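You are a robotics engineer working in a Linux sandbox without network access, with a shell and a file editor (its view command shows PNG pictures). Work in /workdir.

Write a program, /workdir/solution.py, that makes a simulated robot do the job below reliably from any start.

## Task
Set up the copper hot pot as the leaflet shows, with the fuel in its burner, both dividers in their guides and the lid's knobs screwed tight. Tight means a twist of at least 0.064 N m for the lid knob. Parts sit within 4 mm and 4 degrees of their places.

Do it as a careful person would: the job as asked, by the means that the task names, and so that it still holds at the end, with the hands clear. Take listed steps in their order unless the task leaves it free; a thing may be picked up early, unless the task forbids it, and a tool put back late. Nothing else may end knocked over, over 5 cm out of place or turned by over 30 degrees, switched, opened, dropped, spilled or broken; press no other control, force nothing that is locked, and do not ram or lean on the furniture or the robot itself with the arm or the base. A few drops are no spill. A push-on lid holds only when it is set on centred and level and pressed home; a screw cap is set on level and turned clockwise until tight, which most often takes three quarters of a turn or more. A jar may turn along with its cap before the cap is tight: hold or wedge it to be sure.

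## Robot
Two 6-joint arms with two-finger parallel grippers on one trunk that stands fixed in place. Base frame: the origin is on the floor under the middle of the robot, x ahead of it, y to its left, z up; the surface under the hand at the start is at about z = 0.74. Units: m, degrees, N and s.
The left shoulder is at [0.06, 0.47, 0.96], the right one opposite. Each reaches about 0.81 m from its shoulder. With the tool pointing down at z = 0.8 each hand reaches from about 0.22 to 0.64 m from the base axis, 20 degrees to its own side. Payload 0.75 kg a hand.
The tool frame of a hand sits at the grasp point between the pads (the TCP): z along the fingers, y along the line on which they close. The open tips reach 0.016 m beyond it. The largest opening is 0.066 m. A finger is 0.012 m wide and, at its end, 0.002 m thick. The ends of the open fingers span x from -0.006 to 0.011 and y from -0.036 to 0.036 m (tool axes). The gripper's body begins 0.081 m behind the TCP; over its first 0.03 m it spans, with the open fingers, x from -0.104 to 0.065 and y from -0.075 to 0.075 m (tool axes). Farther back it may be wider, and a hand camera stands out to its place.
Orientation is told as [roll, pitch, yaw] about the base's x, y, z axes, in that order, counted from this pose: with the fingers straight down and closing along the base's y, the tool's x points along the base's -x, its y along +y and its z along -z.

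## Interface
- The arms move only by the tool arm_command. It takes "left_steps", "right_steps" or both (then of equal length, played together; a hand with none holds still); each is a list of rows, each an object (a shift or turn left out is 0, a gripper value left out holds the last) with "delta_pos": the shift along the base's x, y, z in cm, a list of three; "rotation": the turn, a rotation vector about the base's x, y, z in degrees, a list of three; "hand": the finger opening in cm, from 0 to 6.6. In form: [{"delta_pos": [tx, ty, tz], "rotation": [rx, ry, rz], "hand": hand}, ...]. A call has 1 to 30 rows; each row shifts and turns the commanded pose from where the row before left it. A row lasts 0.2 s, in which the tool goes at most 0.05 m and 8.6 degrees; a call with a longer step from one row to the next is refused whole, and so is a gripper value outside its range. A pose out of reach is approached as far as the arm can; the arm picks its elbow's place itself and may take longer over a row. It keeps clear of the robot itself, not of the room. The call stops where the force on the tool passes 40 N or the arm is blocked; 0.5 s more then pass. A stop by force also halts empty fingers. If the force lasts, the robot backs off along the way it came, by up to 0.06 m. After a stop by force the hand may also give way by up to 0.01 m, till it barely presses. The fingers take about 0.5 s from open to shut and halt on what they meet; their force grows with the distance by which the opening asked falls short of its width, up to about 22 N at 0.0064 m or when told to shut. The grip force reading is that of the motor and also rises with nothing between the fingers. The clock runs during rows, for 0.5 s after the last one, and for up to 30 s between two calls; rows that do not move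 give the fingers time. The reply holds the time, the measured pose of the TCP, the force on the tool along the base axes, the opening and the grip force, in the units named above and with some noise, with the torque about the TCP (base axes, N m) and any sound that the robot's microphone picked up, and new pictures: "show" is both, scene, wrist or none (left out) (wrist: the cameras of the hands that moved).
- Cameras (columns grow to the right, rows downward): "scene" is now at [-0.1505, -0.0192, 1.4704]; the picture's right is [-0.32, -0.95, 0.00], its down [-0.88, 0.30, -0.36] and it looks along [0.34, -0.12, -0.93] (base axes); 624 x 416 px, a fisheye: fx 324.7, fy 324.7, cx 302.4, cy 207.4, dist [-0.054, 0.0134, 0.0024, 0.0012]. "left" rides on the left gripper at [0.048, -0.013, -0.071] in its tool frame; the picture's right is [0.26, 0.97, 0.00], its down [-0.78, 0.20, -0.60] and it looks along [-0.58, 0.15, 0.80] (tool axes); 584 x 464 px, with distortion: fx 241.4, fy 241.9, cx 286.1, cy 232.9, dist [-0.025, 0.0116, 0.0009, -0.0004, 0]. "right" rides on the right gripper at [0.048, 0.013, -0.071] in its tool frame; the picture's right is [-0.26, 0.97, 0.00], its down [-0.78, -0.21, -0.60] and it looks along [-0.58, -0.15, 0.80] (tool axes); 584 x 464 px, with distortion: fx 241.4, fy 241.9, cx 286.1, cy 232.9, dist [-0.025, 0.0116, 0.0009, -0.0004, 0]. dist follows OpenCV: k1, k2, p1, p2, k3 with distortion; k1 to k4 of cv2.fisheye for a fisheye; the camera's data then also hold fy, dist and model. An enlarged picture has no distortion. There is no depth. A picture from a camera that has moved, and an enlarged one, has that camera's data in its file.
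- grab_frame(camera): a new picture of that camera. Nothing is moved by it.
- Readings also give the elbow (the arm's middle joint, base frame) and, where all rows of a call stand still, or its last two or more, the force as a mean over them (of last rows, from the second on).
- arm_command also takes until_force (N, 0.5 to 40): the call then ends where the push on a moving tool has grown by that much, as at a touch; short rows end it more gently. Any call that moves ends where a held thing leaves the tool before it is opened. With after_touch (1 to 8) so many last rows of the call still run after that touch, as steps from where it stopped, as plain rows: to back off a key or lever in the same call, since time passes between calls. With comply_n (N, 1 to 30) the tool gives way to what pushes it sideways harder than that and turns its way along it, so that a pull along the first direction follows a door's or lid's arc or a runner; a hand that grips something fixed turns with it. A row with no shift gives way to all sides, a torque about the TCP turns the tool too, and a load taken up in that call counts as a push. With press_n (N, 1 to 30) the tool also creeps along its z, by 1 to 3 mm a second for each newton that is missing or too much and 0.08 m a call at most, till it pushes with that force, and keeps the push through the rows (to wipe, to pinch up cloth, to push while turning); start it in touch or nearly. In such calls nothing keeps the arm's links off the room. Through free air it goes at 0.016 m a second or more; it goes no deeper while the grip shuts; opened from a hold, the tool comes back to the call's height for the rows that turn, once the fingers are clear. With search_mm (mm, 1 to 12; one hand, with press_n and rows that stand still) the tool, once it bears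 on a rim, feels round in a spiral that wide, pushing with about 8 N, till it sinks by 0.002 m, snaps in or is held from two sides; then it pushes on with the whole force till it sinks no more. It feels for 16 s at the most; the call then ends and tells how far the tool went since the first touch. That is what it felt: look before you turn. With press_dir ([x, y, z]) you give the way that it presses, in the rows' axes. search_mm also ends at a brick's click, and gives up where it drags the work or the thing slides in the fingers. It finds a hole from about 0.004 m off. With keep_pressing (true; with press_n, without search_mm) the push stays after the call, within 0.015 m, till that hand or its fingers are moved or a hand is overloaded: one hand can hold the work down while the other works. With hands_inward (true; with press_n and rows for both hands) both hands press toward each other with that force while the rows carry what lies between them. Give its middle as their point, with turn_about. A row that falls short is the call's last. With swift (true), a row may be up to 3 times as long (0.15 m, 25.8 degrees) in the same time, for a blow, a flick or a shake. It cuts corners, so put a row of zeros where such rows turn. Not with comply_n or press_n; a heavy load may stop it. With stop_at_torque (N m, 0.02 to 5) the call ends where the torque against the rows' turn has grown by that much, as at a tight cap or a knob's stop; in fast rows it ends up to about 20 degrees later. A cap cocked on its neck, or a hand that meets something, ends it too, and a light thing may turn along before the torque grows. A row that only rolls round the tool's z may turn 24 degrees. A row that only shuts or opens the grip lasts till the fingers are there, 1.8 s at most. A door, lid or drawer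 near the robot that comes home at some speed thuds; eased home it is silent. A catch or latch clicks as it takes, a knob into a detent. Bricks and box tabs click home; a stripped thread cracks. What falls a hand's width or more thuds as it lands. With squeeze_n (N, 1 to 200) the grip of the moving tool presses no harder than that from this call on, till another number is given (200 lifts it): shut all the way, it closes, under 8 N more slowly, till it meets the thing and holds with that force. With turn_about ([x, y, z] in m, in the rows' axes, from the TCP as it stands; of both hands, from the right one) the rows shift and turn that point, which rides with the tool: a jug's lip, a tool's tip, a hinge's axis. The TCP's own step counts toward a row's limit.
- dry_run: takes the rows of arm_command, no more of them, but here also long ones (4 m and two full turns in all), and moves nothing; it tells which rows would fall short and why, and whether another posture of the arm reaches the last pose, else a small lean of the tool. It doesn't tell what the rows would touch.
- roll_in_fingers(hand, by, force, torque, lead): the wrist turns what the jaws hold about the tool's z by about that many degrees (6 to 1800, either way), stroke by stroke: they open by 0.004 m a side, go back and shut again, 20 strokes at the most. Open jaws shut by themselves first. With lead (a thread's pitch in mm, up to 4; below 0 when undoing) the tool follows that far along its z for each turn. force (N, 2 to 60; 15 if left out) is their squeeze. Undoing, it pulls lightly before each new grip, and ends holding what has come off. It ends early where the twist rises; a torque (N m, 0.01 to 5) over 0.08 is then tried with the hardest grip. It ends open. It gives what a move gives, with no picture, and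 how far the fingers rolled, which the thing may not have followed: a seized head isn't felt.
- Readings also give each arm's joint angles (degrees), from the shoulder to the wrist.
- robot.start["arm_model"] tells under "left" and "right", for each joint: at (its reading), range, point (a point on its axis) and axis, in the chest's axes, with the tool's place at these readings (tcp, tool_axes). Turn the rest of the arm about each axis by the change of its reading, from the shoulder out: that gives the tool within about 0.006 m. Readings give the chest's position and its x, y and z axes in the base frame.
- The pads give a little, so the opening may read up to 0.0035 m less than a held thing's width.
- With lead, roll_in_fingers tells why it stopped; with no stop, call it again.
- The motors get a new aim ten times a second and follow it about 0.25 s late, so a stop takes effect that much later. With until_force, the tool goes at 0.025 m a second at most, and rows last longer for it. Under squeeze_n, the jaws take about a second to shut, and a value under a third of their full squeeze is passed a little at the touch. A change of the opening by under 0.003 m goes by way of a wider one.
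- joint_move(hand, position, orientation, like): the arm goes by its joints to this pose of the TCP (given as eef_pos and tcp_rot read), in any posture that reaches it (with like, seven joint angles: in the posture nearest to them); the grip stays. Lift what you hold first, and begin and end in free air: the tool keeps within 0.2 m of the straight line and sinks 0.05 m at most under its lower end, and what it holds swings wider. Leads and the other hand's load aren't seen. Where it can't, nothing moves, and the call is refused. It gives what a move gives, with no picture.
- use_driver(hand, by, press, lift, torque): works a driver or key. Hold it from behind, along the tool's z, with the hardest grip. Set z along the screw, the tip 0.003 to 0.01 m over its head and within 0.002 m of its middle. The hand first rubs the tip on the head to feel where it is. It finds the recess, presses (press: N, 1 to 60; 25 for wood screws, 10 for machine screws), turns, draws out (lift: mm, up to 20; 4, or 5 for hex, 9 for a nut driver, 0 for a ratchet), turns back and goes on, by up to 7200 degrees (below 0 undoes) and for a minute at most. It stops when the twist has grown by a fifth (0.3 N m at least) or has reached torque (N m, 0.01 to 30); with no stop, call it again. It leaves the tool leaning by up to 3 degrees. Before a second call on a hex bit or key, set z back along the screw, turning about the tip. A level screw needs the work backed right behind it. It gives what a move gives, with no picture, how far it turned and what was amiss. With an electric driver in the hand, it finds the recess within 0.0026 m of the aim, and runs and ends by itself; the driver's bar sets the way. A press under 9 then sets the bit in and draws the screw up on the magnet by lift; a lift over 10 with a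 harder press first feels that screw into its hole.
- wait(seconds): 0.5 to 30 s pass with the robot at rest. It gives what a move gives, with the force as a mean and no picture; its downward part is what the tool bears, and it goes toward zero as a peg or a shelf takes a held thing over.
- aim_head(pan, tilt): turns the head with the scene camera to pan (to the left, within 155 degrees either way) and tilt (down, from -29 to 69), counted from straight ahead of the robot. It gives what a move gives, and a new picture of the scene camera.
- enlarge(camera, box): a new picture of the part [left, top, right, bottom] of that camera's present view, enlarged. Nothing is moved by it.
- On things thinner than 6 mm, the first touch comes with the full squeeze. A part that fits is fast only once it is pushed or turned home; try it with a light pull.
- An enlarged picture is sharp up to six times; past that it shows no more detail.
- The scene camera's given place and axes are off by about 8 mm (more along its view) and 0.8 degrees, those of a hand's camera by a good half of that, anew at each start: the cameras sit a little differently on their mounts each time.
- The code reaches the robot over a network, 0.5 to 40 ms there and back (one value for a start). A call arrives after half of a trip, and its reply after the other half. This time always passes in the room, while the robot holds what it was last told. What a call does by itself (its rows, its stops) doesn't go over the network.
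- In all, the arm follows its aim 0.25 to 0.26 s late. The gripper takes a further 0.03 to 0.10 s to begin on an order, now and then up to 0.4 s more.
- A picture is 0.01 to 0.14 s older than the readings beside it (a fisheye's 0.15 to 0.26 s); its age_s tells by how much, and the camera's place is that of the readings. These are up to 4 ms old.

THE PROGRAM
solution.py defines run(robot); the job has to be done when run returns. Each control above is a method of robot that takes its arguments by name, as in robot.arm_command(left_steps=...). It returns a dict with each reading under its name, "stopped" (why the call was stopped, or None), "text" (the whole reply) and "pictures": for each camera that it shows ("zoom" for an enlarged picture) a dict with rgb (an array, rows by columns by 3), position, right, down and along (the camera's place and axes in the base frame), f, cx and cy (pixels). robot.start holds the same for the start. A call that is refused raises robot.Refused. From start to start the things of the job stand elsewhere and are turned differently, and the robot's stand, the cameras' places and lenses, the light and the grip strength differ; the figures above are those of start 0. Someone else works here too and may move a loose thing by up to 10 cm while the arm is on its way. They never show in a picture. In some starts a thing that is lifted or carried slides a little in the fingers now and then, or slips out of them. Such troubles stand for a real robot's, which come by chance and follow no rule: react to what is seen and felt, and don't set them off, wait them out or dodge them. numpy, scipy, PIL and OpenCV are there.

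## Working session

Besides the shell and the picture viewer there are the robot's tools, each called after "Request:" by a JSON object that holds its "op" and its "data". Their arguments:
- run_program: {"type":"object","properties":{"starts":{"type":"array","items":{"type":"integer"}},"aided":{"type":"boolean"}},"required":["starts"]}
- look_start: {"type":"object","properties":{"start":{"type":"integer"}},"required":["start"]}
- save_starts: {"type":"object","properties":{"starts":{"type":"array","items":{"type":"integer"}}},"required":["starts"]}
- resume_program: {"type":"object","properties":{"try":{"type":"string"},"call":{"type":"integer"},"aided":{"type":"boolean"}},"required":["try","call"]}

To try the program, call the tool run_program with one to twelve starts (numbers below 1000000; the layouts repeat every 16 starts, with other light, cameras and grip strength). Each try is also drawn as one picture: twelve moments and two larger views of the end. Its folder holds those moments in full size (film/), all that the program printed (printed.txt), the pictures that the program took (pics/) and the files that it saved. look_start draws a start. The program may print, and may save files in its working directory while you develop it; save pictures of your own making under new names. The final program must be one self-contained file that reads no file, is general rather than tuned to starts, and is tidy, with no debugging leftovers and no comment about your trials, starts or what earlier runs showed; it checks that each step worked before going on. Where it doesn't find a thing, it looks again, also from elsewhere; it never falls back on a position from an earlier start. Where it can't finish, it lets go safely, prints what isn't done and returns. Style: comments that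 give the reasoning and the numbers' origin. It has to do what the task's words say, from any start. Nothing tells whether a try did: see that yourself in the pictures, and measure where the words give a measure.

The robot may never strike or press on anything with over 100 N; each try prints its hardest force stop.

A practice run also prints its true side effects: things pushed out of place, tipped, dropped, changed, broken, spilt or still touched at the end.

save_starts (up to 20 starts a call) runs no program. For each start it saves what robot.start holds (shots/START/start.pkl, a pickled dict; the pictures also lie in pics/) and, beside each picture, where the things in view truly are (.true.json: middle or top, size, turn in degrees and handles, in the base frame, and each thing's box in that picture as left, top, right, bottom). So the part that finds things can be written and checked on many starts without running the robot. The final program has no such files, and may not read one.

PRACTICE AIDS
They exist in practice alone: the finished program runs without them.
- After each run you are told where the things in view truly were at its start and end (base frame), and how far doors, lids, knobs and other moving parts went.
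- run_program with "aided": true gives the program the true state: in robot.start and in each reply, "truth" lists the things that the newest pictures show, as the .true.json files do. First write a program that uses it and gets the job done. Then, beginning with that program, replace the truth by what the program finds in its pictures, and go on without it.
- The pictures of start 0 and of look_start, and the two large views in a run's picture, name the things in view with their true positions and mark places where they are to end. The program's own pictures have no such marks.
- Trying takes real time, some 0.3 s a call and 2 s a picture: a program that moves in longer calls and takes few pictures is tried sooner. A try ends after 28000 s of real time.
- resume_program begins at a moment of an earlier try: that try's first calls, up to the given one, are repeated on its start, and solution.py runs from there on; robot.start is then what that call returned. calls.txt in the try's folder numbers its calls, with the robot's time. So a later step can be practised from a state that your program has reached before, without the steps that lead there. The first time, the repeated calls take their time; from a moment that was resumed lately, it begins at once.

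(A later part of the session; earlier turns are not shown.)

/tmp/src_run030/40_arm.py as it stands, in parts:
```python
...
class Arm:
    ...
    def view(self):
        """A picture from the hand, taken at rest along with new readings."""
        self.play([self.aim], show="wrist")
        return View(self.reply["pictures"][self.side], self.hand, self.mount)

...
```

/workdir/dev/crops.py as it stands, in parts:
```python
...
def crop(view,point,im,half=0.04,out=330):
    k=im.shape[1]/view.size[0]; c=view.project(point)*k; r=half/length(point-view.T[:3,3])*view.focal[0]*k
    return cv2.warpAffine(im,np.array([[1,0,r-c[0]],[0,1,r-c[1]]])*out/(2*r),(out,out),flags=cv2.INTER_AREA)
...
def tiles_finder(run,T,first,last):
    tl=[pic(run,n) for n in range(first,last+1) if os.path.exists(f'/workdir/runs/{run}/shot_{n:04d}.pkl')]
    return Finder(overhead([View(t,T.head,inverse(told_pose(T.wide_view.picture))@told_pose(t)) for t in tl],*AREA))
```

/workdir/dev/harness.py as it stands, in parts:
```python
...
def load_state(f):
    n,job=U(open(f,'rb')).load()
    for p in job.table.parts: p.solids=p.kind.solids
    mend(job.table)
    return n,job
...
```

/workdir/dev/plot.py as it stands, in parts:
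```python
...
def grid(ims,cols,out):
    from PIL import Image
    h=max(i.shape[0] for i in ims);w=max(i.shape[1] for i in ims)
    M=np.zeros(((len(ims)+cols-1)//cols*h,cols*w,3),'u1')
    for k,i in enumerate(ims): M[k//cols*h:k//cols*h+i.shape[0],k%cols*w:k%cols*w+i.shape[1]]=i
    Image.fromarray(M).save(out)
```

```bash
cd /workdir; cat src/35_finding.py; sed -n 1,175p src/30_vision.py
```

```text
# ---------------------------------------------------------------- finding things

def overhead(views, low, high, pixel=0.7 * MM):
    """Pictures taken from one spot, redrawn as one that looks straight down on the table
    between the corners `low` and `high`. In it a thing's size does not depend on its place."""
    eye = views[0].T[:3, 3]
    rows, columns = ((np.array(high) - low) / pixel).astype(int)
    step = 8    # the mapping is smooth, so it is worked out on a coarse grid
    v, u = (np.mgrid[:rows // step + 2, :columns // step + 2] - 0.5) * step
    ground = np.dstack([high[0] - v * pixel, high[1] - u * pixel, np.full(u.shape, TABLE)])
    rgb, inset = np.uint8(0), np.float32(0)
    for view in views:
        pixels = cv2.resize(view.project(ground).astype(np.float32), None, fx=step, fy=step)
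        pixels = pixels[step:-step, step:-step]
        inside = np.minimum(pixels, (view.size - 1).astype(np.float32) - pixels)
        inside = np.minimum(inside[..., 0], inside[..., 1])
        drawn = cv2.remap(view.picture["rgb"], pixels, None, cv2.INTER_LINEAR)
        rgb, inset = np.where((inside > inset)[..., None], drawn, rgb), np.maximum(inside, inset)
    picture = {"rgb": rgb, "f": (eye[2] - TABLE) / pixel,
               "cx": (high[1] - eye[1]) / pixel, "cy": (high[0] - eye[0]) / pixel}
    T = pose(eye, np.array([[0, -1, 0], [-1, 0, 0], [0, 0, -1]]))
    return View(picture, views[0].carrier, inverse(views[0].carrier.T) @ T)


def materials(view):
    """For each material, how much every other pixel looks like it (0 to 1).

    Colours are taken as log ratios against the grey table, which cancels the light's cast;
    the figures are the medians measured on the parts.
    """
    red, green, blue = np.log(view.image[::2, ::2] + 4).transpose(2, 0, 1)
    warm, yellow, light = red - green, green - blue, np.maximum(red, green)
    grey = (np.abs(warm - 0.08) < 0.2) & (np.abs(yellow - 0.15) < 0.25) & (light > np.median(light) - 0.4)
    warm, yellow, light = (c - np.median(c[grey] if grey.any() else c) for c in (warm, yellow, light))

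    def within(value, low, high, fade=0.06):
        return np.clip(np.minimum(value - low, high - value) / fade + 0.5, 0, 1)

    # Shadows are as dark as the knobs, whose glossy sides show their brown only in places.
    dark = within(light, -9, -0.5, 0.2) * within(yellow, -0.15, 0.35)
    brownish = cv2.GaussianBlur(dark * within(warm, 0.08, 2), (0, 0), 4)
    return {"green": within(warm, -0.9, -0.22) * within(yellow, -0.1, 0.32),
            "brass": within(warm, -0.25, 0.42) * within(yellow, 0.6, 3),
            "copper": within(warm, 0.12, 2) * within(yellow - warm, -0.6, 0.45) * within(yellow, 0.27, 2),
            "wood": within(warm, 0.12, 0.38) * within(yellow, 0.25, 0.58),
            "pink": within(warm, 0.15, 2) * within(yellow, -2, -0.05),
            "steel": within(warm, -0.45, 0.15) * within(yellow + 0.3 * warm, -0.12, 0.12) * within(light, -0.8, 3),
            "brown": dark * within(brownish, 0.15, 2, 0.1),
            "paper": within(warm, -0.2, 0.15) * within(yellow, -0.3, 0.2) * within(light, 0.17, 3, 0.1),
            "marble": within(warm, -0.08, 0.08) * within(yellow, -0.09, 0.09) * within(light, -0.75, 3)}


def resting(kind, axes, place):
    """The pose of a part with these axes whose middle is over `place` and that rests on its height."""
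    T = pose(place - axes @ kind.middle, axes)
    T[2, 3] = place[2] - (kind.skin @ axes[2]).min()
    return T


def stances(kind):
    """The axes in which a part may have come to lie, some 7 mm apart at its rim.
    The wide ones only lean; the fuel and the pipe are the same either way up."""
    step = min(7 * MM / kind.radius, 18 * DEG)
    most = DEG * (36 if kind.radius > 0.05 else 76 if kind is DIVIDER else 90 if kind in (FUEL, PIPE) else 180)
    firsts = [np.eye(3)]
    if kind is DIVIDER:    # flat on its face, turned any way
        firsts = [turn[:3, :3] @ rot([90 * DEG, 0, 0]) for turn in TURNS]
    return [rot_z(way) @ rot_y(tilt) @ rot_z(-way) @ first
            for tilt in np.linspace(0, most, 2 * round(most / step / 2) + 1)
            for way in np.linspace(0, 2 * np.pi, int(2 * np.pi * np.sin(tilt) / step) + 1, endpoint=False)
            for first in firsts]


def overlap(a, b):
    """How deep one part's pose reaches into the other's; they are taken as filled up."""
    if length(a.centre - b.centre) > a.span + b.span:
        return 0.0
    depths = []
    for one, other in ((a, b), (b, a)):
        points = apply(inverse(other.T) @ one.T, np.vstack([one.kind.skin, one.middle]))
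        radius = other.kind.solids[0].profile[:, 0].max() if isinstance(other.solids[0], Lathe) else 0
        depths.append(np.minimum(radius - length(points[:, :2]),
                                 other.kind.height / 2 - np.abs(points[:, 2] - other.kind.height / 2)).max())
    return max(depths)


class Finder:
    """Searches an overhead view for things."""

    def __init__(self, view):
        self.view, self.materials = view, materials(view)
        self.pixel = (view.T[2, 3] - TABLE) / view.focal[0]

    def colour(self, name, pixels):
        return sample(self.materials[name], pixels / 2)

    def ground(self, pixels):
        """The points of the table top that these pixels show."""
        eye = self.view.T[:3, 3]
        rays = np.c_[(pixels - self.view.centre) / self.view.focal, np.ones(len(pixels))] @ self.view.T[:3, :3].T
        return eye + rays * (TABLE - eye[2]) / rays[:, 2:]

    def patches(self, name, allowed):
        """Points all over the large patches of a material, leaving out those that are not `allowed`."""
        mask = cv2.morphologyEx((self.materials[name][::2, ::2] > 0.5).astype(np.uint8), cv2.MORPH_OPEN, np.ones((3, 3)))
        points = self.ground(4 * np.stack([columns, rows], 1))
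        mask[rows, columns] = allowed(points)
        labels = ndimage.label(cv2.morphologyEx(mask, cv2.MORPH_CLOSE, np.ones((3, 3))))[0][rows, columns]
        return points[(np.bincount(labels) > 0.08 * np.count_nonzero(labels))[labels] & (labels > 0)]

    def overlook(self, bodies, others):
        """Wipe out the edges that these bodies explain."""
        mask = np.zeros(self.view.grooves.shape[:2], np.uint8)
        for outline in outlines_of([(self.view, body) for body in bodies], others, gap=4):
            ends = outline.pixels[:, None] + [[-2], [2]] * outline.along[:, None]
            cv2.polylines(mask, np.round(ends).astype(np.int32), False, 1, 2)
        self.view.grooves[mask > 0] = 0
        self.view.blurs = {}

    def surface(self, part, others=(), count=60):
        points = apply(part.T, part.kind.skin[::len(part.kind.skin) // (3 * count) + 1])
        for body in [part] + [b for b in others if b is not part]:
            points = points[~body.hides(points, self.view.T[:3, 3])]
        return points

    def colour_share(self, part, others=()):
        pixels = self.view.project(self.surface(part, others))
        return float(self.colour(part.kind.colour, pixels).mean()) if len(pixels) > 4 else 0.0

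    def slid(self, points, shifts):
        pixels = self.view.project(points + np.vstack([np.zeros(3), MM * np.eye(3)[:2]])[:, None])
        return pixels[0] + np.tensordot(shifts[:, :2] / MM, pixels[1:] - pixels[0], 1)

    def guesses(self, kind, turns, cells, cell, step=2 * MM, count=6):
        """The likeliest poses: slide the outline and the colour over each cell, in each turn."""
        grooves = self.view.blurred(round(0.4 * step / self.pixel, 1))
        line = np.arange(-cell / 2, cell / 2, step)
        shifts = np.array([(x, y, 0) for x in line for y in line])
        found = []
        for place in cells:
            under = place + kind.skin[::len(kind.skin) // 12] * [1, 1, 0.5]
            if self.colour(kind.colour, self.slid(under, shifts[::7])).mean(1).max() < 0.2:
                continue
            for axes in turns:
                part = Part(kind, resting(kind, axes, place))
                gap = max(3, 0.15 * kind.radius / self.pixel)
                outline = Outline(self.view, part, gap=gap, border=-cell / self.pixel)
                if len(outline) < 8:
                    continue
                edges = sample(grooves, self.slid(apply(part.T, outline.points), shifts))
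                score = (edges.reshape(len(shifts), -1) @ outline.grooves.ravel() / len(outline)
                         * self.colour(kind.colour, self.slid(self.surface(part, count=25), shifts)).mean(1))
                found.append((score.max(), shifted(part.T, shifts[score.argmax()])))
        found.sort(key=lambda entry: -entry[0])
        return [Part(kind, T) for _, T in found[:count]]

    def turn_to_fit(self, part):
        """Find the turn of the pot by its handles and guides, or of the lid by its studs."""
        shell = Body(part.T, part.solids[:1], part.middle, part.span)

        def score(T):
            outline = Outline(self.view, Body(T, part.solids[1:]), [shell], gap=2)
            if not len(outline):
                return 0.0
            plain = self.colour("copper", outline.pixels)
            return outline.agreement(outline.pixels) @ (1.3 - plain)

        part.T = max((part.T @ pose(0, rot_z(a)) for a in np.arange(0, np.pi, DEG)), key=score)

    def refine(self, part, others, slacks=(4, 2.5, 1.5), tilt=1.5, colour=True):
        """Fit a guess to the picture; tells how well it fits then, from 0 to 1."""
        pairs = [(self.view, part)]
        fit_poses(pairs, [Belief(part, spread((8, 8, tilt), (tilt, tilt, 5)))], others, slacks)
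        outline = Outline(self.view, part, others, gap=3)
        seen = len(outline) / max(len(Outline(self.view, part, gap=3, border=-999)), 1)
        share = self.colour_share(part, others) if colour else 1
        return outline.match() * min(1, share / 0.6) * min(1, 0.4 + 1.5 * seen)


# ---------------------------------------------------------------- pictures and edge fitting

def told_pose(picture):
    """The camera's pose as the robot tells it."""
    axes = np.stack([picture["right"], picture["down"], picture["along"]], 1)
    u, _, v = np.linalg.svd(axes)
    return pose(picture["position"], u @ v)


def sample(image, pixels, how=cv2.INTER_LINEAR):
    """The image's values at an array of (column, row) places."""
    flat = np.asarray(pixels, np.float32).reshape(-1, 2)
    grid = np.pad(flat, ((0, 1024 - len(flat) % 1024), (0, 0))).reshape(-1, 1024, 2)
    values = cv2.remap(image, grid, None, how, borderMode=cv2.BORDER_REPLICATE)
    values = values.reshape((-1,) + image.shape[2:])[:len(flat)]
    return values.reshape(np.shape(pixels)[:-1] + image.shape[2:])


class View:
    """A picture, taken by a camera that sits at `mount` on the body `carrier`."""

    def __init__(self, picture, carrier, mount):
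        self.picture, self.carrier, self.mount = picture, carrier, mount
        self.focal = np.array([picture["f"], picture.get("fy", picture["f"])])
        self.centre = np.array([picture["cx"], picture["cy"]]) - 0.5    # told from the pixels' corners
        self.size = np.array(picture["rgb"].shape[1::-1])
        self.blurs = {}

    def image(self):
        return cv2.GaussianBlur(self.picture["rgb"].astype(np.float32), (0, 0), 0.9)

    def grooves(self):
        """The direction of the local edge as a doubled angle, faded out where it is near the grain.
        Shiny metal shows either side of an edge as the brighter one, so the sign is dropped."""
        grooves, power = 0, 0
        for channel in self.image.transpose(2, 0, 1):
            dx, dy = (cv2.Sobel(channel, cv2.CV_32F, i, 1 - i, scale=1 / 8) for i in (1, 0))
            grooves += np.dstack([dx * dx - dy * dy, 2 * dx * dy])
            power += dx * dx + dy * dy
        grain = max(float(np.percentile(power[::3, ::3], 25)), 0.25)
        grooves /= (power + 2.5 * grain)[..., None]
        return grooves

    @property
    def T(self):
        return self.carrier.T @ self.mount

    def blurred(self, pixels):
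        if pixels not in self.blurs:
            self.blurs = {pixels: cv2.GaussianBlur(self.grooves, (0, 0), pixels)}
        return self.blurs[pixels]

    def pixels_of(self, local):
        """Pixels of points given in the camera's own axes."""
        flat = local[..., :2] / np.maximum(local[..., 2:], 1e-3)
        square = (flat ** 2).sum(-1, keepdims=True)
        k = self.picture.get("dist")
        if self.picture.get("model") == "fisheye":
            radius = np.sqrt(square) + 1e-12
            a = np.arctan(radius)
            flat = flat * a * np.polyval([k[3], k[2], k[1], k[0], 1], a * a) / radius
        elif k is not None:
            skew = np.array([k[3], k[2]])
            bulge = np.polyval([k[4], k[1], k[0], 1], square) + 2 * (flat @ skew)[..., None]
            flat = flat * bulge + skew * square
        return self.centre + self.focal * flat

    def project(self, points):
        return self.pixels_of(apply(inverse(self.T), points))

    def shows(self, pixels, border=3):
        return ((pixels > border) & (pixels < self.size - 1 - border)).all(-1)


class Outline:
    """The edge points of a body that a view should show, `gap` pixels apart."""

    def __init__(self, view, body, others=(), gap=5.0, border=3):
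        self.view, self.body = view, body
        eye = view.T[:3, 3]
        own_eye = apply(inverse(body.T), eye)
        self.pixel = max(length(own_eye - body.middle), 0.06) / view.focal[0]    # m a pixel
        curves = [c for solid in body.solids for c in solid.edges(own_eye, gap * self.pixel)]
        self.points, self.tangents = (np.concatenate(c) for c in zip(*curves))
        keep = self.project() & view.shows(self.pixels, border)
        world = apply(body.T, self.points)
        for other in [b for b in others if b is not body] + [body]:
            if keep.any():
                keep[keep] = ~other.hides(world[keep], eye)
        self.points, self.tangents = self.points[keep], self.tangents[keep]
        self.project()

    def project(self):
        """Lay the points in the picture; tells which of them are not seen end-on."""
        ends = self.points + np.array([0, self.pixel])[:, None, None] * self.tangents
        self.pixels, ahead = self.view.pixels_of(apply(inverse(self.view.T) @ self.body.T, ends))
        self.along = unit(ahead - self.pixels)
        self.normals = self.along[:, ::-1] * [1, -1]
        nx, ny = self.normals.T
        self.grooves = np.stack([nx * nx - ny * ny, 2 * nx * ny], 1).astype(np.float32)
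        return length(ahead - self.pixels) > 0.15

    def __len__(self):
        return len(self.points)

    def agreement(self, pixels):
        """From -1 to 1: how well the picture's edges run like the outline's, laid at `pixels`."""
        return (sample(self.view.grooves, pixels) * self.grooves).sum(-1) * self.view.shows(pixels, 1)

    def measure(self, reach):
        """Note each edge of the picture within `reach` pixels across the outline."""
        steps = np.arange(-int(reach) - 2, int(reach) + 3)
        across = self.pixels[:, None] + steps[:, None] * self.normals[:, None]
        strips = [across + s * self.along[:, None] for s in (-1.5, 0, 1.5)]
        colours = sample(self.view.image, np.array(strips), cv2.INTER_CUBIC).mean(0)
        slope = length(colours[:, 2:] - colours[:, :-2]) / 2
        before, peak, after = slope[:, :-2], slope[:, 1:-1], slope[:, 2:]
        bend = np.minimum(before - 2 * peak + after, -1e-6)
        self.offsets = steps[2:-2] + np.clip(0.5 * (before - after) / bend, -1, 1)
        parallel = self.agreement(across[:, 2:-2].swapaxes(0, 1)).T.clip(0) ** 2
        self.trust = ((peak > before) & (peak >= after)) * parallel
        self.contrast = np.sqrt(peak)

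    def misses(self, slack):
        """For the poses as they now are: how far the likeliest edge lies from each point, the
        weight of that reading, its slope against a shift of the point, and the point itself."""
        world = apply(self.body.T, self.points)
        probes = self.view.project(world + np.vstack([np.zeros(3), 1e-5 * np.eye(3)])[:, None])
        moved = ((probes - self.pixels) * self.normals).sum(-1)
        gaps = self.offsets - moved[0][:, None]
        fit = self.trust * np.exp(-0.5 * (gaps / slack) ** 2)
        best = (np.arange(len(world)), (fit * self.contrast).argmax(1))
        return gaps[best], fit[best], (moved[1:] - moved[0]).T / 1e-5, world

    def match(self):
        """The share of the outline that lies on an edge of the picture."""
        if len(self) < 8:
            return 0.0
        slack = max(1.0, 0.4 * MM / self.pixel)
        self.measure(2 * slack + 1)
        return float(self.misses(slack)[1].mean())


def outlines_of(pairs, others, gap=5.0):
    return [o for o in (Outline(view, body, others, gap) for view, body in pairs) if len(o) >= 8]


def matched(outlines):
    """The share of all these outlines' points that lies on edges."""
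    return sum(o.match() * len(o) for o in outlines) / max(sum(map(len, outlines)), 1)


def evidence(outlines):
    """The log odds that outlines lie right: a quarter of the points hit some edge by chance,
    and three neighbours count as one."""
    return sum((o.match() - 0.25) * len(o) for o in outlines) / 3


def carried(lever):
    """The matrix that turns a body's twist into the twist at a point `lever` away."""
    matrix = np.eye(6)
    matrix[:3, 3:] = np.cross(np.eye(3), lever).T
    return matrix


def spread(shift, turn, frame=None):
    """The covariance of a pose that is known to so many mm along, and degrees about, three axes:
    the map's, or those of `frame`, a pose counted from the body's origin."""
    frame = np.eye(4) if frame is None else frame
    sizes = np.concatenate([np.ones(3) * shift * MM, np.ones(3) * turn * DEG])
    root = carried(-frame[:3, 3]) @ np.kron(np.eye(2), frame[:3, :3]) * sizes
```

```bash
cd /workdir; grep -c "left the tool" runs/027_start*/printed.txt; head -c 600 runs/027_start205/calls.txt; echo; grep -n -i "left the tool" runs/027_start205/calls.txt | cut -c1-250 | head
```

```text
runs/027_start200/printed.txt:0
runs/027_start201/printed.txt:0
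runs/027_start202/printed.txt:0
runs/027_start203/printed.txt:0
runs/027_start204/printed.txt:1
runs/027_start205/printed.txt:3
runs/027_start206/printed.txt:0
runs/027_start207/printed.txt:1
runs/027_start208/printed.txt:0
runs/027_start209/printed.txt:2
runs/027_start210/printed.txt:0
runs/027_start211/printed.txt:0
1 3.3 s joint_move
2 4.8 s joint_move
3 6.0 s aim_head
4 6.0 s grab_frame
5 6.1 s enlarge
6 6.2 s enlarge
7 6.2 s enlarge
8 6.2 s enlarge
9 6.3 s enlarge
10 6.3 s enlarge
11 6.4 s enlarge
12 6.5 s enlarge
13 6.5 s enlarge
14 6.6 s enlarge
15 37.8 s arm_command
16 38.6 s arm_command
17 41.7 s arm_command
18 42.4 s arm_command
19 46.6 s arm_command
20 47.4 s arm_command
21 50.3 s arm_command
22 51.1 s arm_command
23 55.2 s arm_command
24 56.0 s arm_command
25 61.1 s arm_command
26 63.6 s arm_command
27 64.3 s arm_command
28 67.8 s arm_command
29 68.5 s arm_command
30 72.7 s arm_command
31 73.4 s
```

```bash
cd /workdir; cat dev/crops.py dev/lying.py dev/rp.py; grep -h -A1 "SLIP divider" runs/030_start*/log.txt | paste - - -; grep -n "SLIP divider\|SEARCH divider" runs/030_start*/log.txt | cut -c1-90 | awk -F: '{c[$1]++; if(c[$1]<=2) print}'
```

```text
from rp import *
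def crop(view,point,im,half=0.04,out=330):
    k=im.shape[1]/view.size[0]; c=view.project(point)*k; r=half/length(point-view.T[:3,3])*view.focal[0]*k
    return cv2.warpAffine(im,np.array([[1,0,r-c[0]],[0,1,r-c[1]]])*out/(2*r),(out,out),flags=cv2.INTER_AREA)
def crops(views,part,bodies,screens,half=0.04,out=330):
    return [crop(v,part.centre,overlay(v,bodies,screens,scale=3,gap=3),half,out) for v in views]
def tiles_finder(run,T,first,last):
    tl=[pic(run,n) for n in range(first,last+1) if os.path.exists(f'/workdir/runs/{run}/shot_{n:04d}.pkl')]
    return Finder(overhead([View(t,T.head,inverse(told_pose(T.wide_view.picture))@told_pose(t)) for t in tl],*AREA))
"""cases of fallen parts from the drop tests: (run, call of the search, table, part, truth)"""
from crops import *
import re
def cases(pattern='028_*',name=None):
    for d in sorted(glob.glob('/workdir/runs/'+pattern)):
        ls=open(d+'/log.txt').read().split('\n')
        for i,l in enumerate(ls):
            m=re.match(r'(\d+) LIES \((\[.*\]), (\d+)\)',l)
            if m and 'SEARCH' in ls[i+1] and (not name or name in ls[i+1]):
                n=int(ls[i+1].split()[0]); _,job=load_state(glob.glob(d+'/state_%04d_*.pkl'%n)[0])
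                last=int(next(x for x in ls[i+1:] if 'whereabouts' in x).split()[0])
                part=next(p for p in job.table.parts if p.lost and nm(p)==ls[i+1].split()[2] and p.at[2]>0)
                yield os.path.basename(d),n,last,job,part,np.array(eval(m[2])),int(m[3])
if __name__=='__main__':
    ims=[]
    for run,n,last,job,part,c,tilt in cases(name='knob'):
        T=job.table; f=tiles_finder(run,T,n+1,last); print(run,n,c,tilt)
        ims.append(crop(f.view,c,(255*(f.view.picture['rgb']/255)**.55).astype('u1'),0.04,300))
    grid(ims,5,'/tmp/a.png')
"""offline replay of looks: rp.py run first last"""
import harness as H
from harness import *
class FR:
    replay=1; n=0; truth=None; log=sys.stdout
    def arm_command(s,**k): return dict(s.reply,stopped=None,pictures={'left':s.pics[0],'right':s.pics[0]})
    def enlarge(s,**k): return {'pictures':{'zoom':s.pics[1]}}
H.R=FR()
def numbers(run): return sorted(int(f[-8:-4]) for f in glob.glob(f'/workdir/runs/{run}/pre_*.pkl'))
@functools.lru_cache(None)
def picmap(run):
    d=f'/workdir/runs/{run}/'
    calls=[int(l.split()[0]) for l in open(d+'calls.txt') if l.split()[3:4] and l.split()[3] in('grab_frame','enlarge','aim_head')]
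    fs=sorted((f for f in glob.glob(d+'pics/*.png') if not os.path.basename(f).startswith('000')),key=lambda f:int(os.path.basename(f).split('_')[0]))
    return dict(zip(calls[::-1],fs[::-1]))
def pic(run,n):
    f=f'/workdir/runs/{run}/shot_{n:04d}.pkl'
    if os.path.exists(f): p=pickle.load(open(f,'rb')); return dict(p,rgb=cv2.imdecode(p['rgb'],1))
    f=picmap(run)[n]; return dict(json.load(open(f[:-3]+'json')),rgb=np.array(Image.open(f).convert('RGB')))
def get(run,n):
    T,arm,target,with_head,doubtful,k=U(open(f'/workdir/runs/{run}/pre_{n:04d}.pkl','rb')).load()
    for p in T.parts: p.solids=p.kind.solids
    H.R.reply=arm.reply; H.mend(T)
    f=f'/workdir/runs/{run}/truth_{n:04d}.pkl'
    H.R.pics=[pic(run,m) for m in range(n-bool(with_head),n+1)]; H.R.truth=pickle.load(open(f,'rb')) if os.path.exists(f) else None; H.R.n=n
    return T,arm,(arm,target,with_head,doubtful),k
def replay(run,n):
    T,arm,a,k=get(run,n); os.makedirs('/tmp/rp',exist_ok=True); os.chdir('/tmp/rp')
    try: T.look(*a,**k)
    except Trouble: pass
    return T,arm,list(H.VIEWS)
if __name__=='__main__':
    run=sys.argv[1]
    for n in numbers(run):
        if int(sys.argv[2])<=n<=int(sys.argv[3]): replay(run,n)
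329 SLIP divider 0.18 [346.1 225.0 820.4]	329 LIES ([0.326, 0.228, 0.775], 27)	--
491 SLIP divider 0.77 [403.9 203.8 890.8]	491 LIES ([0.386, 0.235, 0.742], 90)	--
678 SLIP divider 0.26 [312.8 272.6 810.0]	678 LIES ([0.286, 0.278, 0.754], 96)	--
534 SLIP divider 0.13 [294.1 217.3 776.6]	534 LIES ([0.287, 0.211, 0.777], 0)	--
380 SLIP divider 0.15 [328.5 250.9 777.4]	380 LIES ([0.331, 0.25, 0.777], 0)	--
354 SLIP divider 0.76 [344.6 139.0 901.1]	354 LIES ([0.347, 0.223, 0.765], 180)	
runs/030_start311/log.txt:170:358 SEARCH divider [403.2 298.7 745.4]
runs/030_start311/log.txt:259:525 SEARCH divider [252.9 257.3 779.7]
runs/030_start314/log.txt:142:329 SLIP divider 0.18 [346.1 225.0 820.4]
runs/030_start314/log.txt:147:336 SEARCH divider [346.1 225.0 820.4]
runs/030_start315/log.txt:227:491 SLIP divider 0.77 [403.9 203.8 890.8]
runs/030_start315/log.txt:232:498 SEARCH divider [403.9 203.8 890.8]
runs/030_start316/log.txt:327:678 SLIP divider 0.26 [312.8 272.6 810.0]
runs/030_start316/log.txt:332:685 SEARCH divider [312.8 272.6 810.0]
runs/030_start320/log.txt:292:534 SLIP divider 0.13 [294.1 217.3 776.6]
runs/030_start320/log.txt:297:541 SEARCH divider [294.1 217.3 776.6]
runs/030_start322/log.txt:181:380 SLIP divider 0.15 [328.5 250.9 777.4]
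runs/030_start322/log.txt:186:387 SEARCH divider [328.5 250.9 777.4]
runs/030_start323/log.txt:159:354 SLIP divider 0.76 [344.6 139.0 901.1]
runs/030_start323/log.txt:164:361 SEARCH divider [344.6 139.0 901.1]
```

```bash
cd /workdir; sed -n '158,182p;248,270p' runs/030_start311/log.txt | cut -c1-170; cat > dev/x_a.py <<'EOF'
from crops import *
CASES=[('030_start314',336,[0.326, 0.228, 0.775]),('030_start315',498,[0.386, 0.235, 0.742]),('030_start316',685,[0.286, 0.278, 0.754]),('030_start320',541,[0.287, 0.211, 0.777]),('030_start322',387,[0.331, 0.25, 0.777]),('030_start323',361,[0.347, 0.223, 0.765])]
ims=[];a=[];b=[]
for run,n,c in CASES:
    d='/workdir/runs/'+run; _,job=load_state(glob.glob(d+'/state_%04d_*.pkl'%n)[0]); T=job.table
    f=tiles_finder(run,T,n+1,n+10); f0=tiles_finder(run,T,5,14); c=np.array(c)
    ims.append(crop(f.view,c,f.view.picture['rgb'],0.08,250)); a.append(crop(f.view,c,f0.view.picture['rgb'],0.08,250))
    x,y=np.log(f.view.image+8),np.log(f0.view.image+8); df=x-y; df-=np.median(df.reshape(-1,3),0); print(np.median(x-y,(0,1)),np.percentile(np.abs(df).max(2),[50,75,90]))
    b.append(crop(f.view,c,(128+df*400).clip(0,255).astype('u1'),0.08,250))
grid(ims+a+b,6,'/tmp/a.png')
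EOF
cd dev; python x_a.py
```

```text
327 RECOVER
329    grip 15.6 -> 16.0
332    jump: lag [1.2 0.4 1.9 -1.7 -1.3 1.0] moved [-0.0 0.0 0.0 0.0 -0.0 -0.1] True
336   update 4 doubtful: ['divider', 'pipe']
339    look hand[0.2 0.4 -0.0] 0.2d | divider m0.60/0.32 d[0.5 -1.1 0.4] | divider m0.60/0.32 tilt1.3
339   check divider at[403.2 298.7 745.4] tilt1.3 lost=1 seated=0 rel[-81.6 143.9 -11.2] ([0.397, 0.286, 0.765], 2)
342    look hand[0.7 0.0 -0.3] 0.1d | pipe m0.53/0.46 d[-0.7 -1.8 -0.8] | pipe m0.53/0.46 tilt0.3
342   check pipe at[470.7 268.9 745.0] tilt0.0 lost=0 seated=0 rel[-112.3 76.3 -106.7] ([0.464, 0.256, 0.77], 0)
343 SEARCH stand [410.0 258.9 813.9]
354   whereabouts 16 [('[436.3 290.6 778.3]', 22, 12)] 4s
357    look hand[-0.5 -0.9 0.5] 0.2d | stand m0.83/0.82 d[0.3 0.1 -0.5] | stand m0.83/0.82 tilt21.8
357   check stand at[436.6 290.7 777.8] tilt21.8 lost=0 seated=0 rel[197.7 -141.8 31.8] ([0.421, 0.285, 0.808], 22)
358 SEARCH divider [403.2 298.7 745.4]
369   whereabouts 16 [('[355.3 217.5 778.4]', 104, 5), ('[435.7 218.4 777.2]', 109, 16)] 55s
372    look hand[0.3 0.1 -0.2] 0.1d | divider m0.22/0.64 d[-8.9 -4.0 13.7] | divider m0.22/0.64 tilt104.5
372   check divider at[357.8 215.7 789.4] tilt87.8 lost=1 seated=0 rel[-163.7 189.7 32.5] ([0.341, 0.286, 0.765], 0)
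375    look hand[-0.2 -0.8 -0.7] 0.6d | divider m0.18/0.52 d[-7.2 -2.5 8.7] | divider m0.18/0.52 tilt109.3
375   check divider at[457.1 215.6 786.5] tilt135.7 lost=1 seated=0 rel[-166.4 87.6 29.7] ([0.397, 0.286, 0.765], 2)
378    look hand[-0.2 0.1 0.5] 0.3d
378   whereabouts 6 [] 29s
380    look hand[0.3 -0.6 -0.2] 0.2d
380   whereabouts 1 [] 5s
382    look hand[-0.4 -0.3 -0.2] 0.2d
382   whereabouts 1 [('[444.2 424.3 787.1]', 116, 1)] 3s
385    look hand[-0.1 -0.2 0.6] 0.3d | divider m0.27/0.30 d[0.8 -4.5 1.9] | divider m0.27/0.30 tilt115.9
503    look hand[-0.0 -0.1 -0.1] 0.1d | stand m0.00/0.80 d[-0.4 -0.1 0.2] | pot m0.81/0.76 tilt3.3 dh[-7.2 0.1 0.4] 4.1d rel[5.0 -2.4 110.2] err[1.0 -0.4 0.2] tt3
506    look hand[0.8 0.2 -0.3] 0.1d | stand m0.00/0.46 d[0.4 0.1 -0.2] | pot m0.79/0.77 tilt0.2 dh[0.1 -0.0 -0.0] 0.1d rel[-0.7 -1.9 95.7] err[1.3 0.1 -0.3] tt0
507    settle True 1 [0.0 -0.2 -1.1] 0.2d
509    look hand[-0.0 0.0 0.0] 0.1d | stand m0.00/0.42 d[-0.0 0.0 0.0] | pot m0.80/0.78 tilt0.3 dh[0.0 0.0 -0.0] 0.0d rel[0.3 -0.2 94.7] err[1.3 -0.2 -0.3] tt0
513    look hand[-0.2 -0.2 0.0] 0.2d | stand m0.00/0.00 d[-0.0 0.0 0.0] | pot m0.79/0.78 tilt0.2 dh[1.2 0.0 0.0] 0.7d rel[1.1 -0.8 85.2] err[1.1 0.2 -0.8] tt0
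515    grip 61.5 -> 61.9
519    look hand[-0.7 0.9 0.0] 0.5d | pot m0.66/0.85 d[-0.1 -0.1 0.1] | pot m0.66/0.85 tilt0.2
519   check pot at[340.4 66.0 805.6] tilt0.0 lost=0 seated=1 rel[1.1 0.3 0.0] ([0.335, 0.053, 0.864], 0)
521   update 2 doubtful: ['divider']
524    look hand[-0.0 -0.5 -1.2] 0.7d | divider m0.52/0.26 d[3.7 0.6 0.6] | divider m0.52/0.26 tilt163.5
524   check divider at[252.9 257.3 779.7] tilt163.5 lost=1 seated=0 rel[173.4 118.3 -38.0] ([0.341, 0.286, 0.765], 0)
525 SEARCH divider [252.9 257.3 779.7]
536   whereabouts 16 [('[344.0 213.7 782.3]', 127, 12), ('[404.2 299.1 744.9]', 1, 1)] 51s
539    look hand[0.6 -0.5 0.7] 0.4d | divider m0.09/0.48 d[-6.3 -0.3 2.7] | divider m0.09/0.48 tilt119.9
539   check divider at[383.6 214.3 788.1] tilt164.5 lost=0 seated=0 rel[153.4 -17.1 -28.5] ([0.398, 0.286, 0.765], 5)
540 STEP divider t=1043 real=2408 cpu=467
540   take left divider [383.6 214.3 788.1] 92/-25 tilt164
543    look hand[0.2 -0.8 -0.7] 0.5d | divider m0.28 d[-0.5 0.8 -0.1]
544 TROUBLE the divider is not where it was
545 RECOVER
549    look hand[0.5 0.1 -0.1] 0.3d | divider m0.32/0.59 d[3.6 -0.9 -0.1] | divider m0.32/0.59 tilt163.7
549   check divider at[386.7 214.2 787.9] tilt163.7 lost=0 seated=0 rel[153.6 -20.0 -28.6] ([0.398, 0.286, 0.765], 5)
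551   update 2 doubtful: []
[-0.00071764 -0.00022364 -0.00026321] [0.01392221 0.04954624 0.33402512]
[-0.00148296 -0.00082636 -0.00090551] [0.0278101  0.09130687 0.51334391]
[-0.00024843  0.00032949  0.00039101] [0.01574183 0.03787386 0.50419052]
[-0.00140762 -0.00065613 -0.00078201] [0.01912785 0.05442864 0.32656054]
[-0.00110579 -0.0004878  -0.00029731] [0.02285004 0.04966909 0.3115957 ]
[-0.000772   -0.00014114 -0.00014877] [0.01553822 0.05124694 0.3530869 ]
```

View /tmp/a.png

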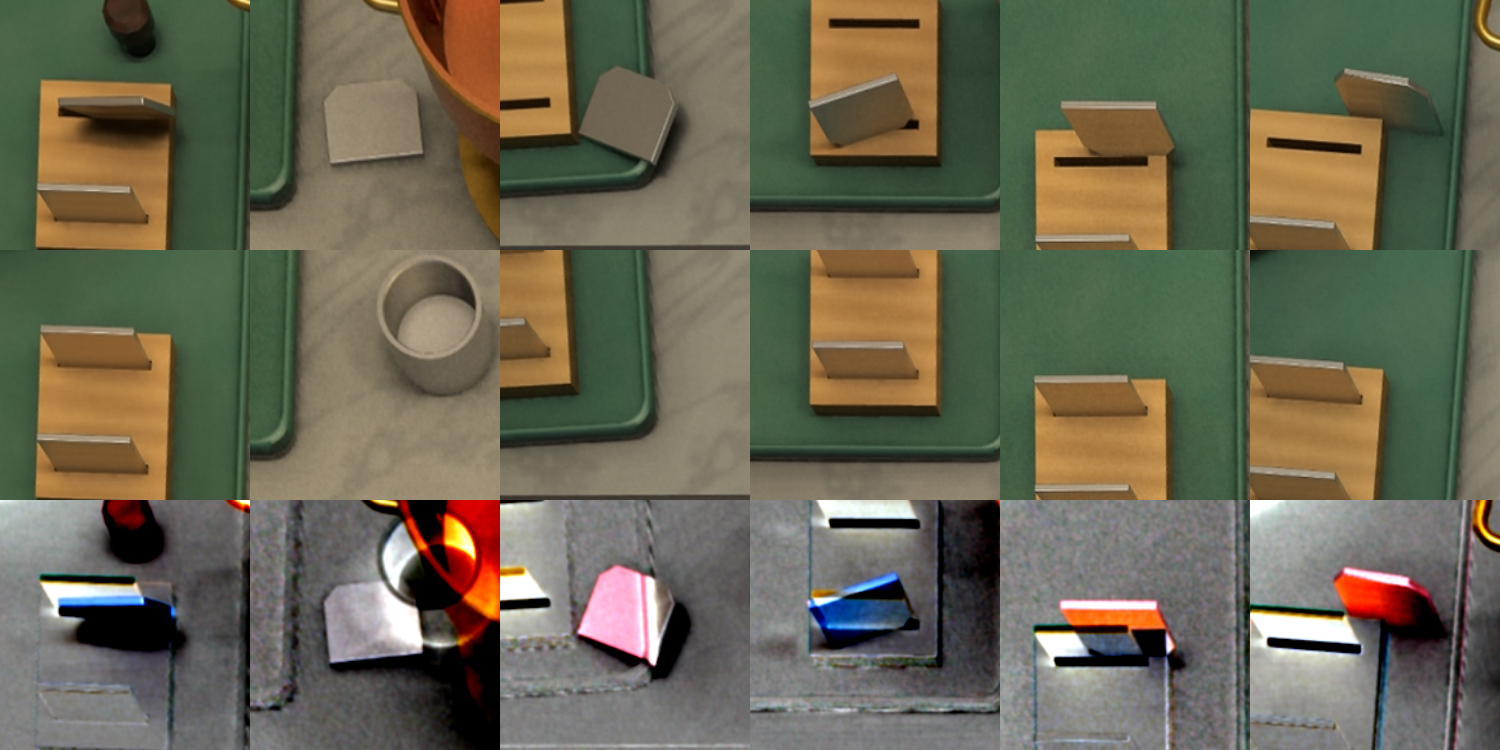

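```bash
cd /workdir; awk '/SLIP/{f=1} f' runs/030_start312/log.txt | cut -c1-160 | grep -v "settle\|jump\|look hand.*d$\|whereabouts . \[\]" | head -40; cat dev/drops.py; cat > dev/x_a.py <<'EOF'
from crops import *
import re
run='030_start312'; d='/workdir/runs/'+run
ns=[int(l.split()[0]) for l in open(d+'/log.txt') if 'SEARCH' in l]; print(ns)
ims=[]
for n in ns[:2]:
    _,job=load_state(glob.glob(d+'/state_%04d_*.pkl'%n)[0]); T=job.table
    last=int(next(l for l in open(d+'/log.txt') if 'whereabouts' in l and int(l.split()[0])>n).split()[0])
    f=tiles_finder(run,T,last-9,last); c=np.array([0.432,0.201,0.773])
    ims.append(crop(f.view,c,f.view.picture['rgb'],0.12,400))
grid(ims,6,'/tmp/a.png')
EOF
cd dev; python x_a.py
```

```text
57 SLIP cup 0.74 [420.1 214.3 775.9]
57 LIES ([0.429, 0.219, 0.767], 0)
57 TROUBLE slip
58 RECOVER
60    grip 64.0 -> 64.4
65    look hand[-0.2 -0.5 -0.5] 0.3d | base m0.91/0.95 d[0.4 0.7 -0.3] | base m0.91/0.95 tilt0.1
65   check base at[514.2 84.1 740.0] tilt0.0 lost=0 seated=0 ([0.524, 0.089, 0.747], 0)
67   update 2 doubtful: []
68 SEARCH cup [420.1 214.3 775.9]
79   whereabouts 16 [('[419.9 214.5 752.1]', 0, 11), ('[322.5 231.9 793.2]', 105, 2), ('[500.7 184.3 772.0]', 72, 3)] 7s
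82    look hand[-0.4 0.3 0.3] 0.1d | cup m0.68/0.83 d[-0.4 -0.2 0.4] | cup m0.68/0.83 tilt0.1
82   check cup at[419.5 214.4 752.6] tilt0.1 lost=0 seated=0 rel[-96.3 129.1 6.7] ([0.429, 0.219, 0.767], 0)
83 STEP base t=160 real=351 cpu=57
83   take left tablet [362.8 126.7 740.2] 6/0 tilt0
85    look hand[0.3 -0.2 -0.3] 0.2d | tablet m0.64 d[0.6 0.3 -0.1]
87    look hand[0.0 -0.1 0.3] 0.1d | tablet m0.62 d[-0.1 -0.2 -0.0]
91    look hand[-0.1 -0.1 0.2] 0.2d | tablet m0.61 d[0.0 -0.1 -0.0]
96    grip 0.0 -> 38.0
99   lower tablet on - 0 [430.0 270.0 745.0] tilt0
101    grip 47.5 -> 47.0
103    grip 0.0 -> 0.0
104 SLIP tablet 0.65 [412.0 220.7 801.4]
104 LIES ([0.432, 0.201, 0.773], 82)
104 TROUBLE slip
105 RECOVER
107    grip 51.5 -> 51.3
113    look hand[0.0 0.1 0.2] 0.1d | base m0.75/0.92 d[-0.5 0.2 0.9] | base m0.75/0.92 tilt0.1
113   check base at[513.0 84.0 740.0] tilt0.0 lost=0 seated=0 ([0.524, 0.089, 0.747], 0)
115   update 2 doubtful: ['cup']
118    look hand[1.6 -0.1 -0.5] 0.4d | cup m0.17/0.08 d[1.9 -1.1 -2.5] | cup m0.17/0.08 tilt2.4
118   check cup at[421.5 213.2 750.1] tilt2.4 lost=1 seated=0 rel[-101.9 121.9 4.1] ([0.43, 0.207, 0.763], 25)
119 SEARCH cup [421.5 213.2 750.1]
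131   whereabouts 16 [('[311.3 231.1 794.8]', 105, 7), ('[420.2 194.8 779.2]', 152, 1), ('[497.2 183.5 774.8]', 73, 5)] 7s
134    look hand[0.0 -0.0 0.4] 0.1d | cup m0.10/0.66 d[1.3 0.9 -3.4] | cup m0.10/0.66 tilt105.3
134   check cup at[320.8 228.9 803.7] tilt105.2 lost=1 seated=0 rel[-203.6 129.6 56.7] ([0.43, 0.207, 0.763], 25)
137    look hand[0.5 0.3 -0.1] 0.1d | cup m0.59/0.62 d[2.2 1.1 -3.1] | cup m0.59/0.62 tilt151.5
137   check cup at[422.5 195.8 776.1] tilt151.5 lost=0 seated=0 rel[-100.1 104.2 30.1] ([0.43, 0.207, 0.763], 25)
138 SEARCH tablet [412.0 220.7 801.4]
149   whereabouts 16 [] 1s
151   whereabouts 34 [] 0s
"""practice: drop parts on their sides, then let the job's own loop find and right them"""
import harness as H, re
from harness import *
class Done(Exception): pass
def drop(job,part,rng,tilt):
    hands,T,k=job.hands,job.table,part.kind; rel=Relief(T.obstacles(but=part))
    ways=grasps(k) if k is DIVIDER else side_grasps(k); pl=Planner(job.arms,part,ways); picks=pl.efforts(rel,part.T)
    places=list(itertools.islice(job.free_places(part,rel),14)); mv=Move(np.inf,None,None,None)
    for _ in range(40):
        up=.035 if k is DIVIDER else .0 if tilt==90 else .03
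        X=shifted(resting(k,rot_z(rng.uniform(0,7))@rot([tilt*DEG,0,0]),places[rng.integers(len(places))]),up*UP)
        if rel.is_clear_round(apply(shifted(X,-up*UP),k.skin)): mv=pl.best(picks,[(Goal(X,free=k.is_round),pl.efforts(rel,X))])
        if mv.price<25: break
    else: return False
    hands.pick(mv.arm,part,mv.grasp); hands.lower(mv.arm,mv.goal); hands.let_go(mv.arm); hands.rest(); part.doubtful,part.lost=False,True
    return True
def recover(job,part):
    """the job's loop, for this part only, till it stands"""
    troubled=False
    for _ in range(16):
        try:
            if troubled: job.clear_hands(); troubled=False
            elif part.doubtful: job.check(part)
            elif part.lost: job.search(part)
            elif tilt_of(part.T)<6*DEG: return 'up'
            else: snapshot(job); L('STEP right',nm(part)); job.carry(part,job.plan(part)); part.steps+=1
        except Trouble: troubled=True; part.failures+=1; part.doubtful=not part.lost
        if part.failures>4: break
    job.clear_hands(); return 'FAILED'
def run(robot):
    R,job=begin(robot); s=int(robot.start['left_eef_pos'][0]*1e5+robot.start['pictures']['scene']['f']*1e3); rng=np.random.default_rng(s)
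    try:
        job=job or prepare(R); P=job.table.parts
        job.base.seated=True
        for i,tilt in ((9,[90,125][s%2]),(6,60),[(1,90),(2,90),(11,90),(12,125),(3,115),(1,125)][s//2%6],(10,[125,90][s%2])):
            p=P[i]; L('DROP',nm(p),tilt)
            try:
                if not drop(job,p,rng,tilt): print(nm(p),'no drop',end='; '); continue
            except Trouble: job.clear_hands()
            R.grab_frame(camera='scene'); t=true_of(p); n=R.n; L('LIES',t and (t['centre'],t['tilt']))
            o=recover(job,p); u=true_of(p); print(nm(p),t and t['tilt'],o,u and u['tilt'],'moves',p.steps,'fails',p.failures,'@%d'%n,end='; ')
    except Exception: print(traceback.format_exc()[-300:]); L(traceback.format_exc())
[68, 119, 138, 468]
```

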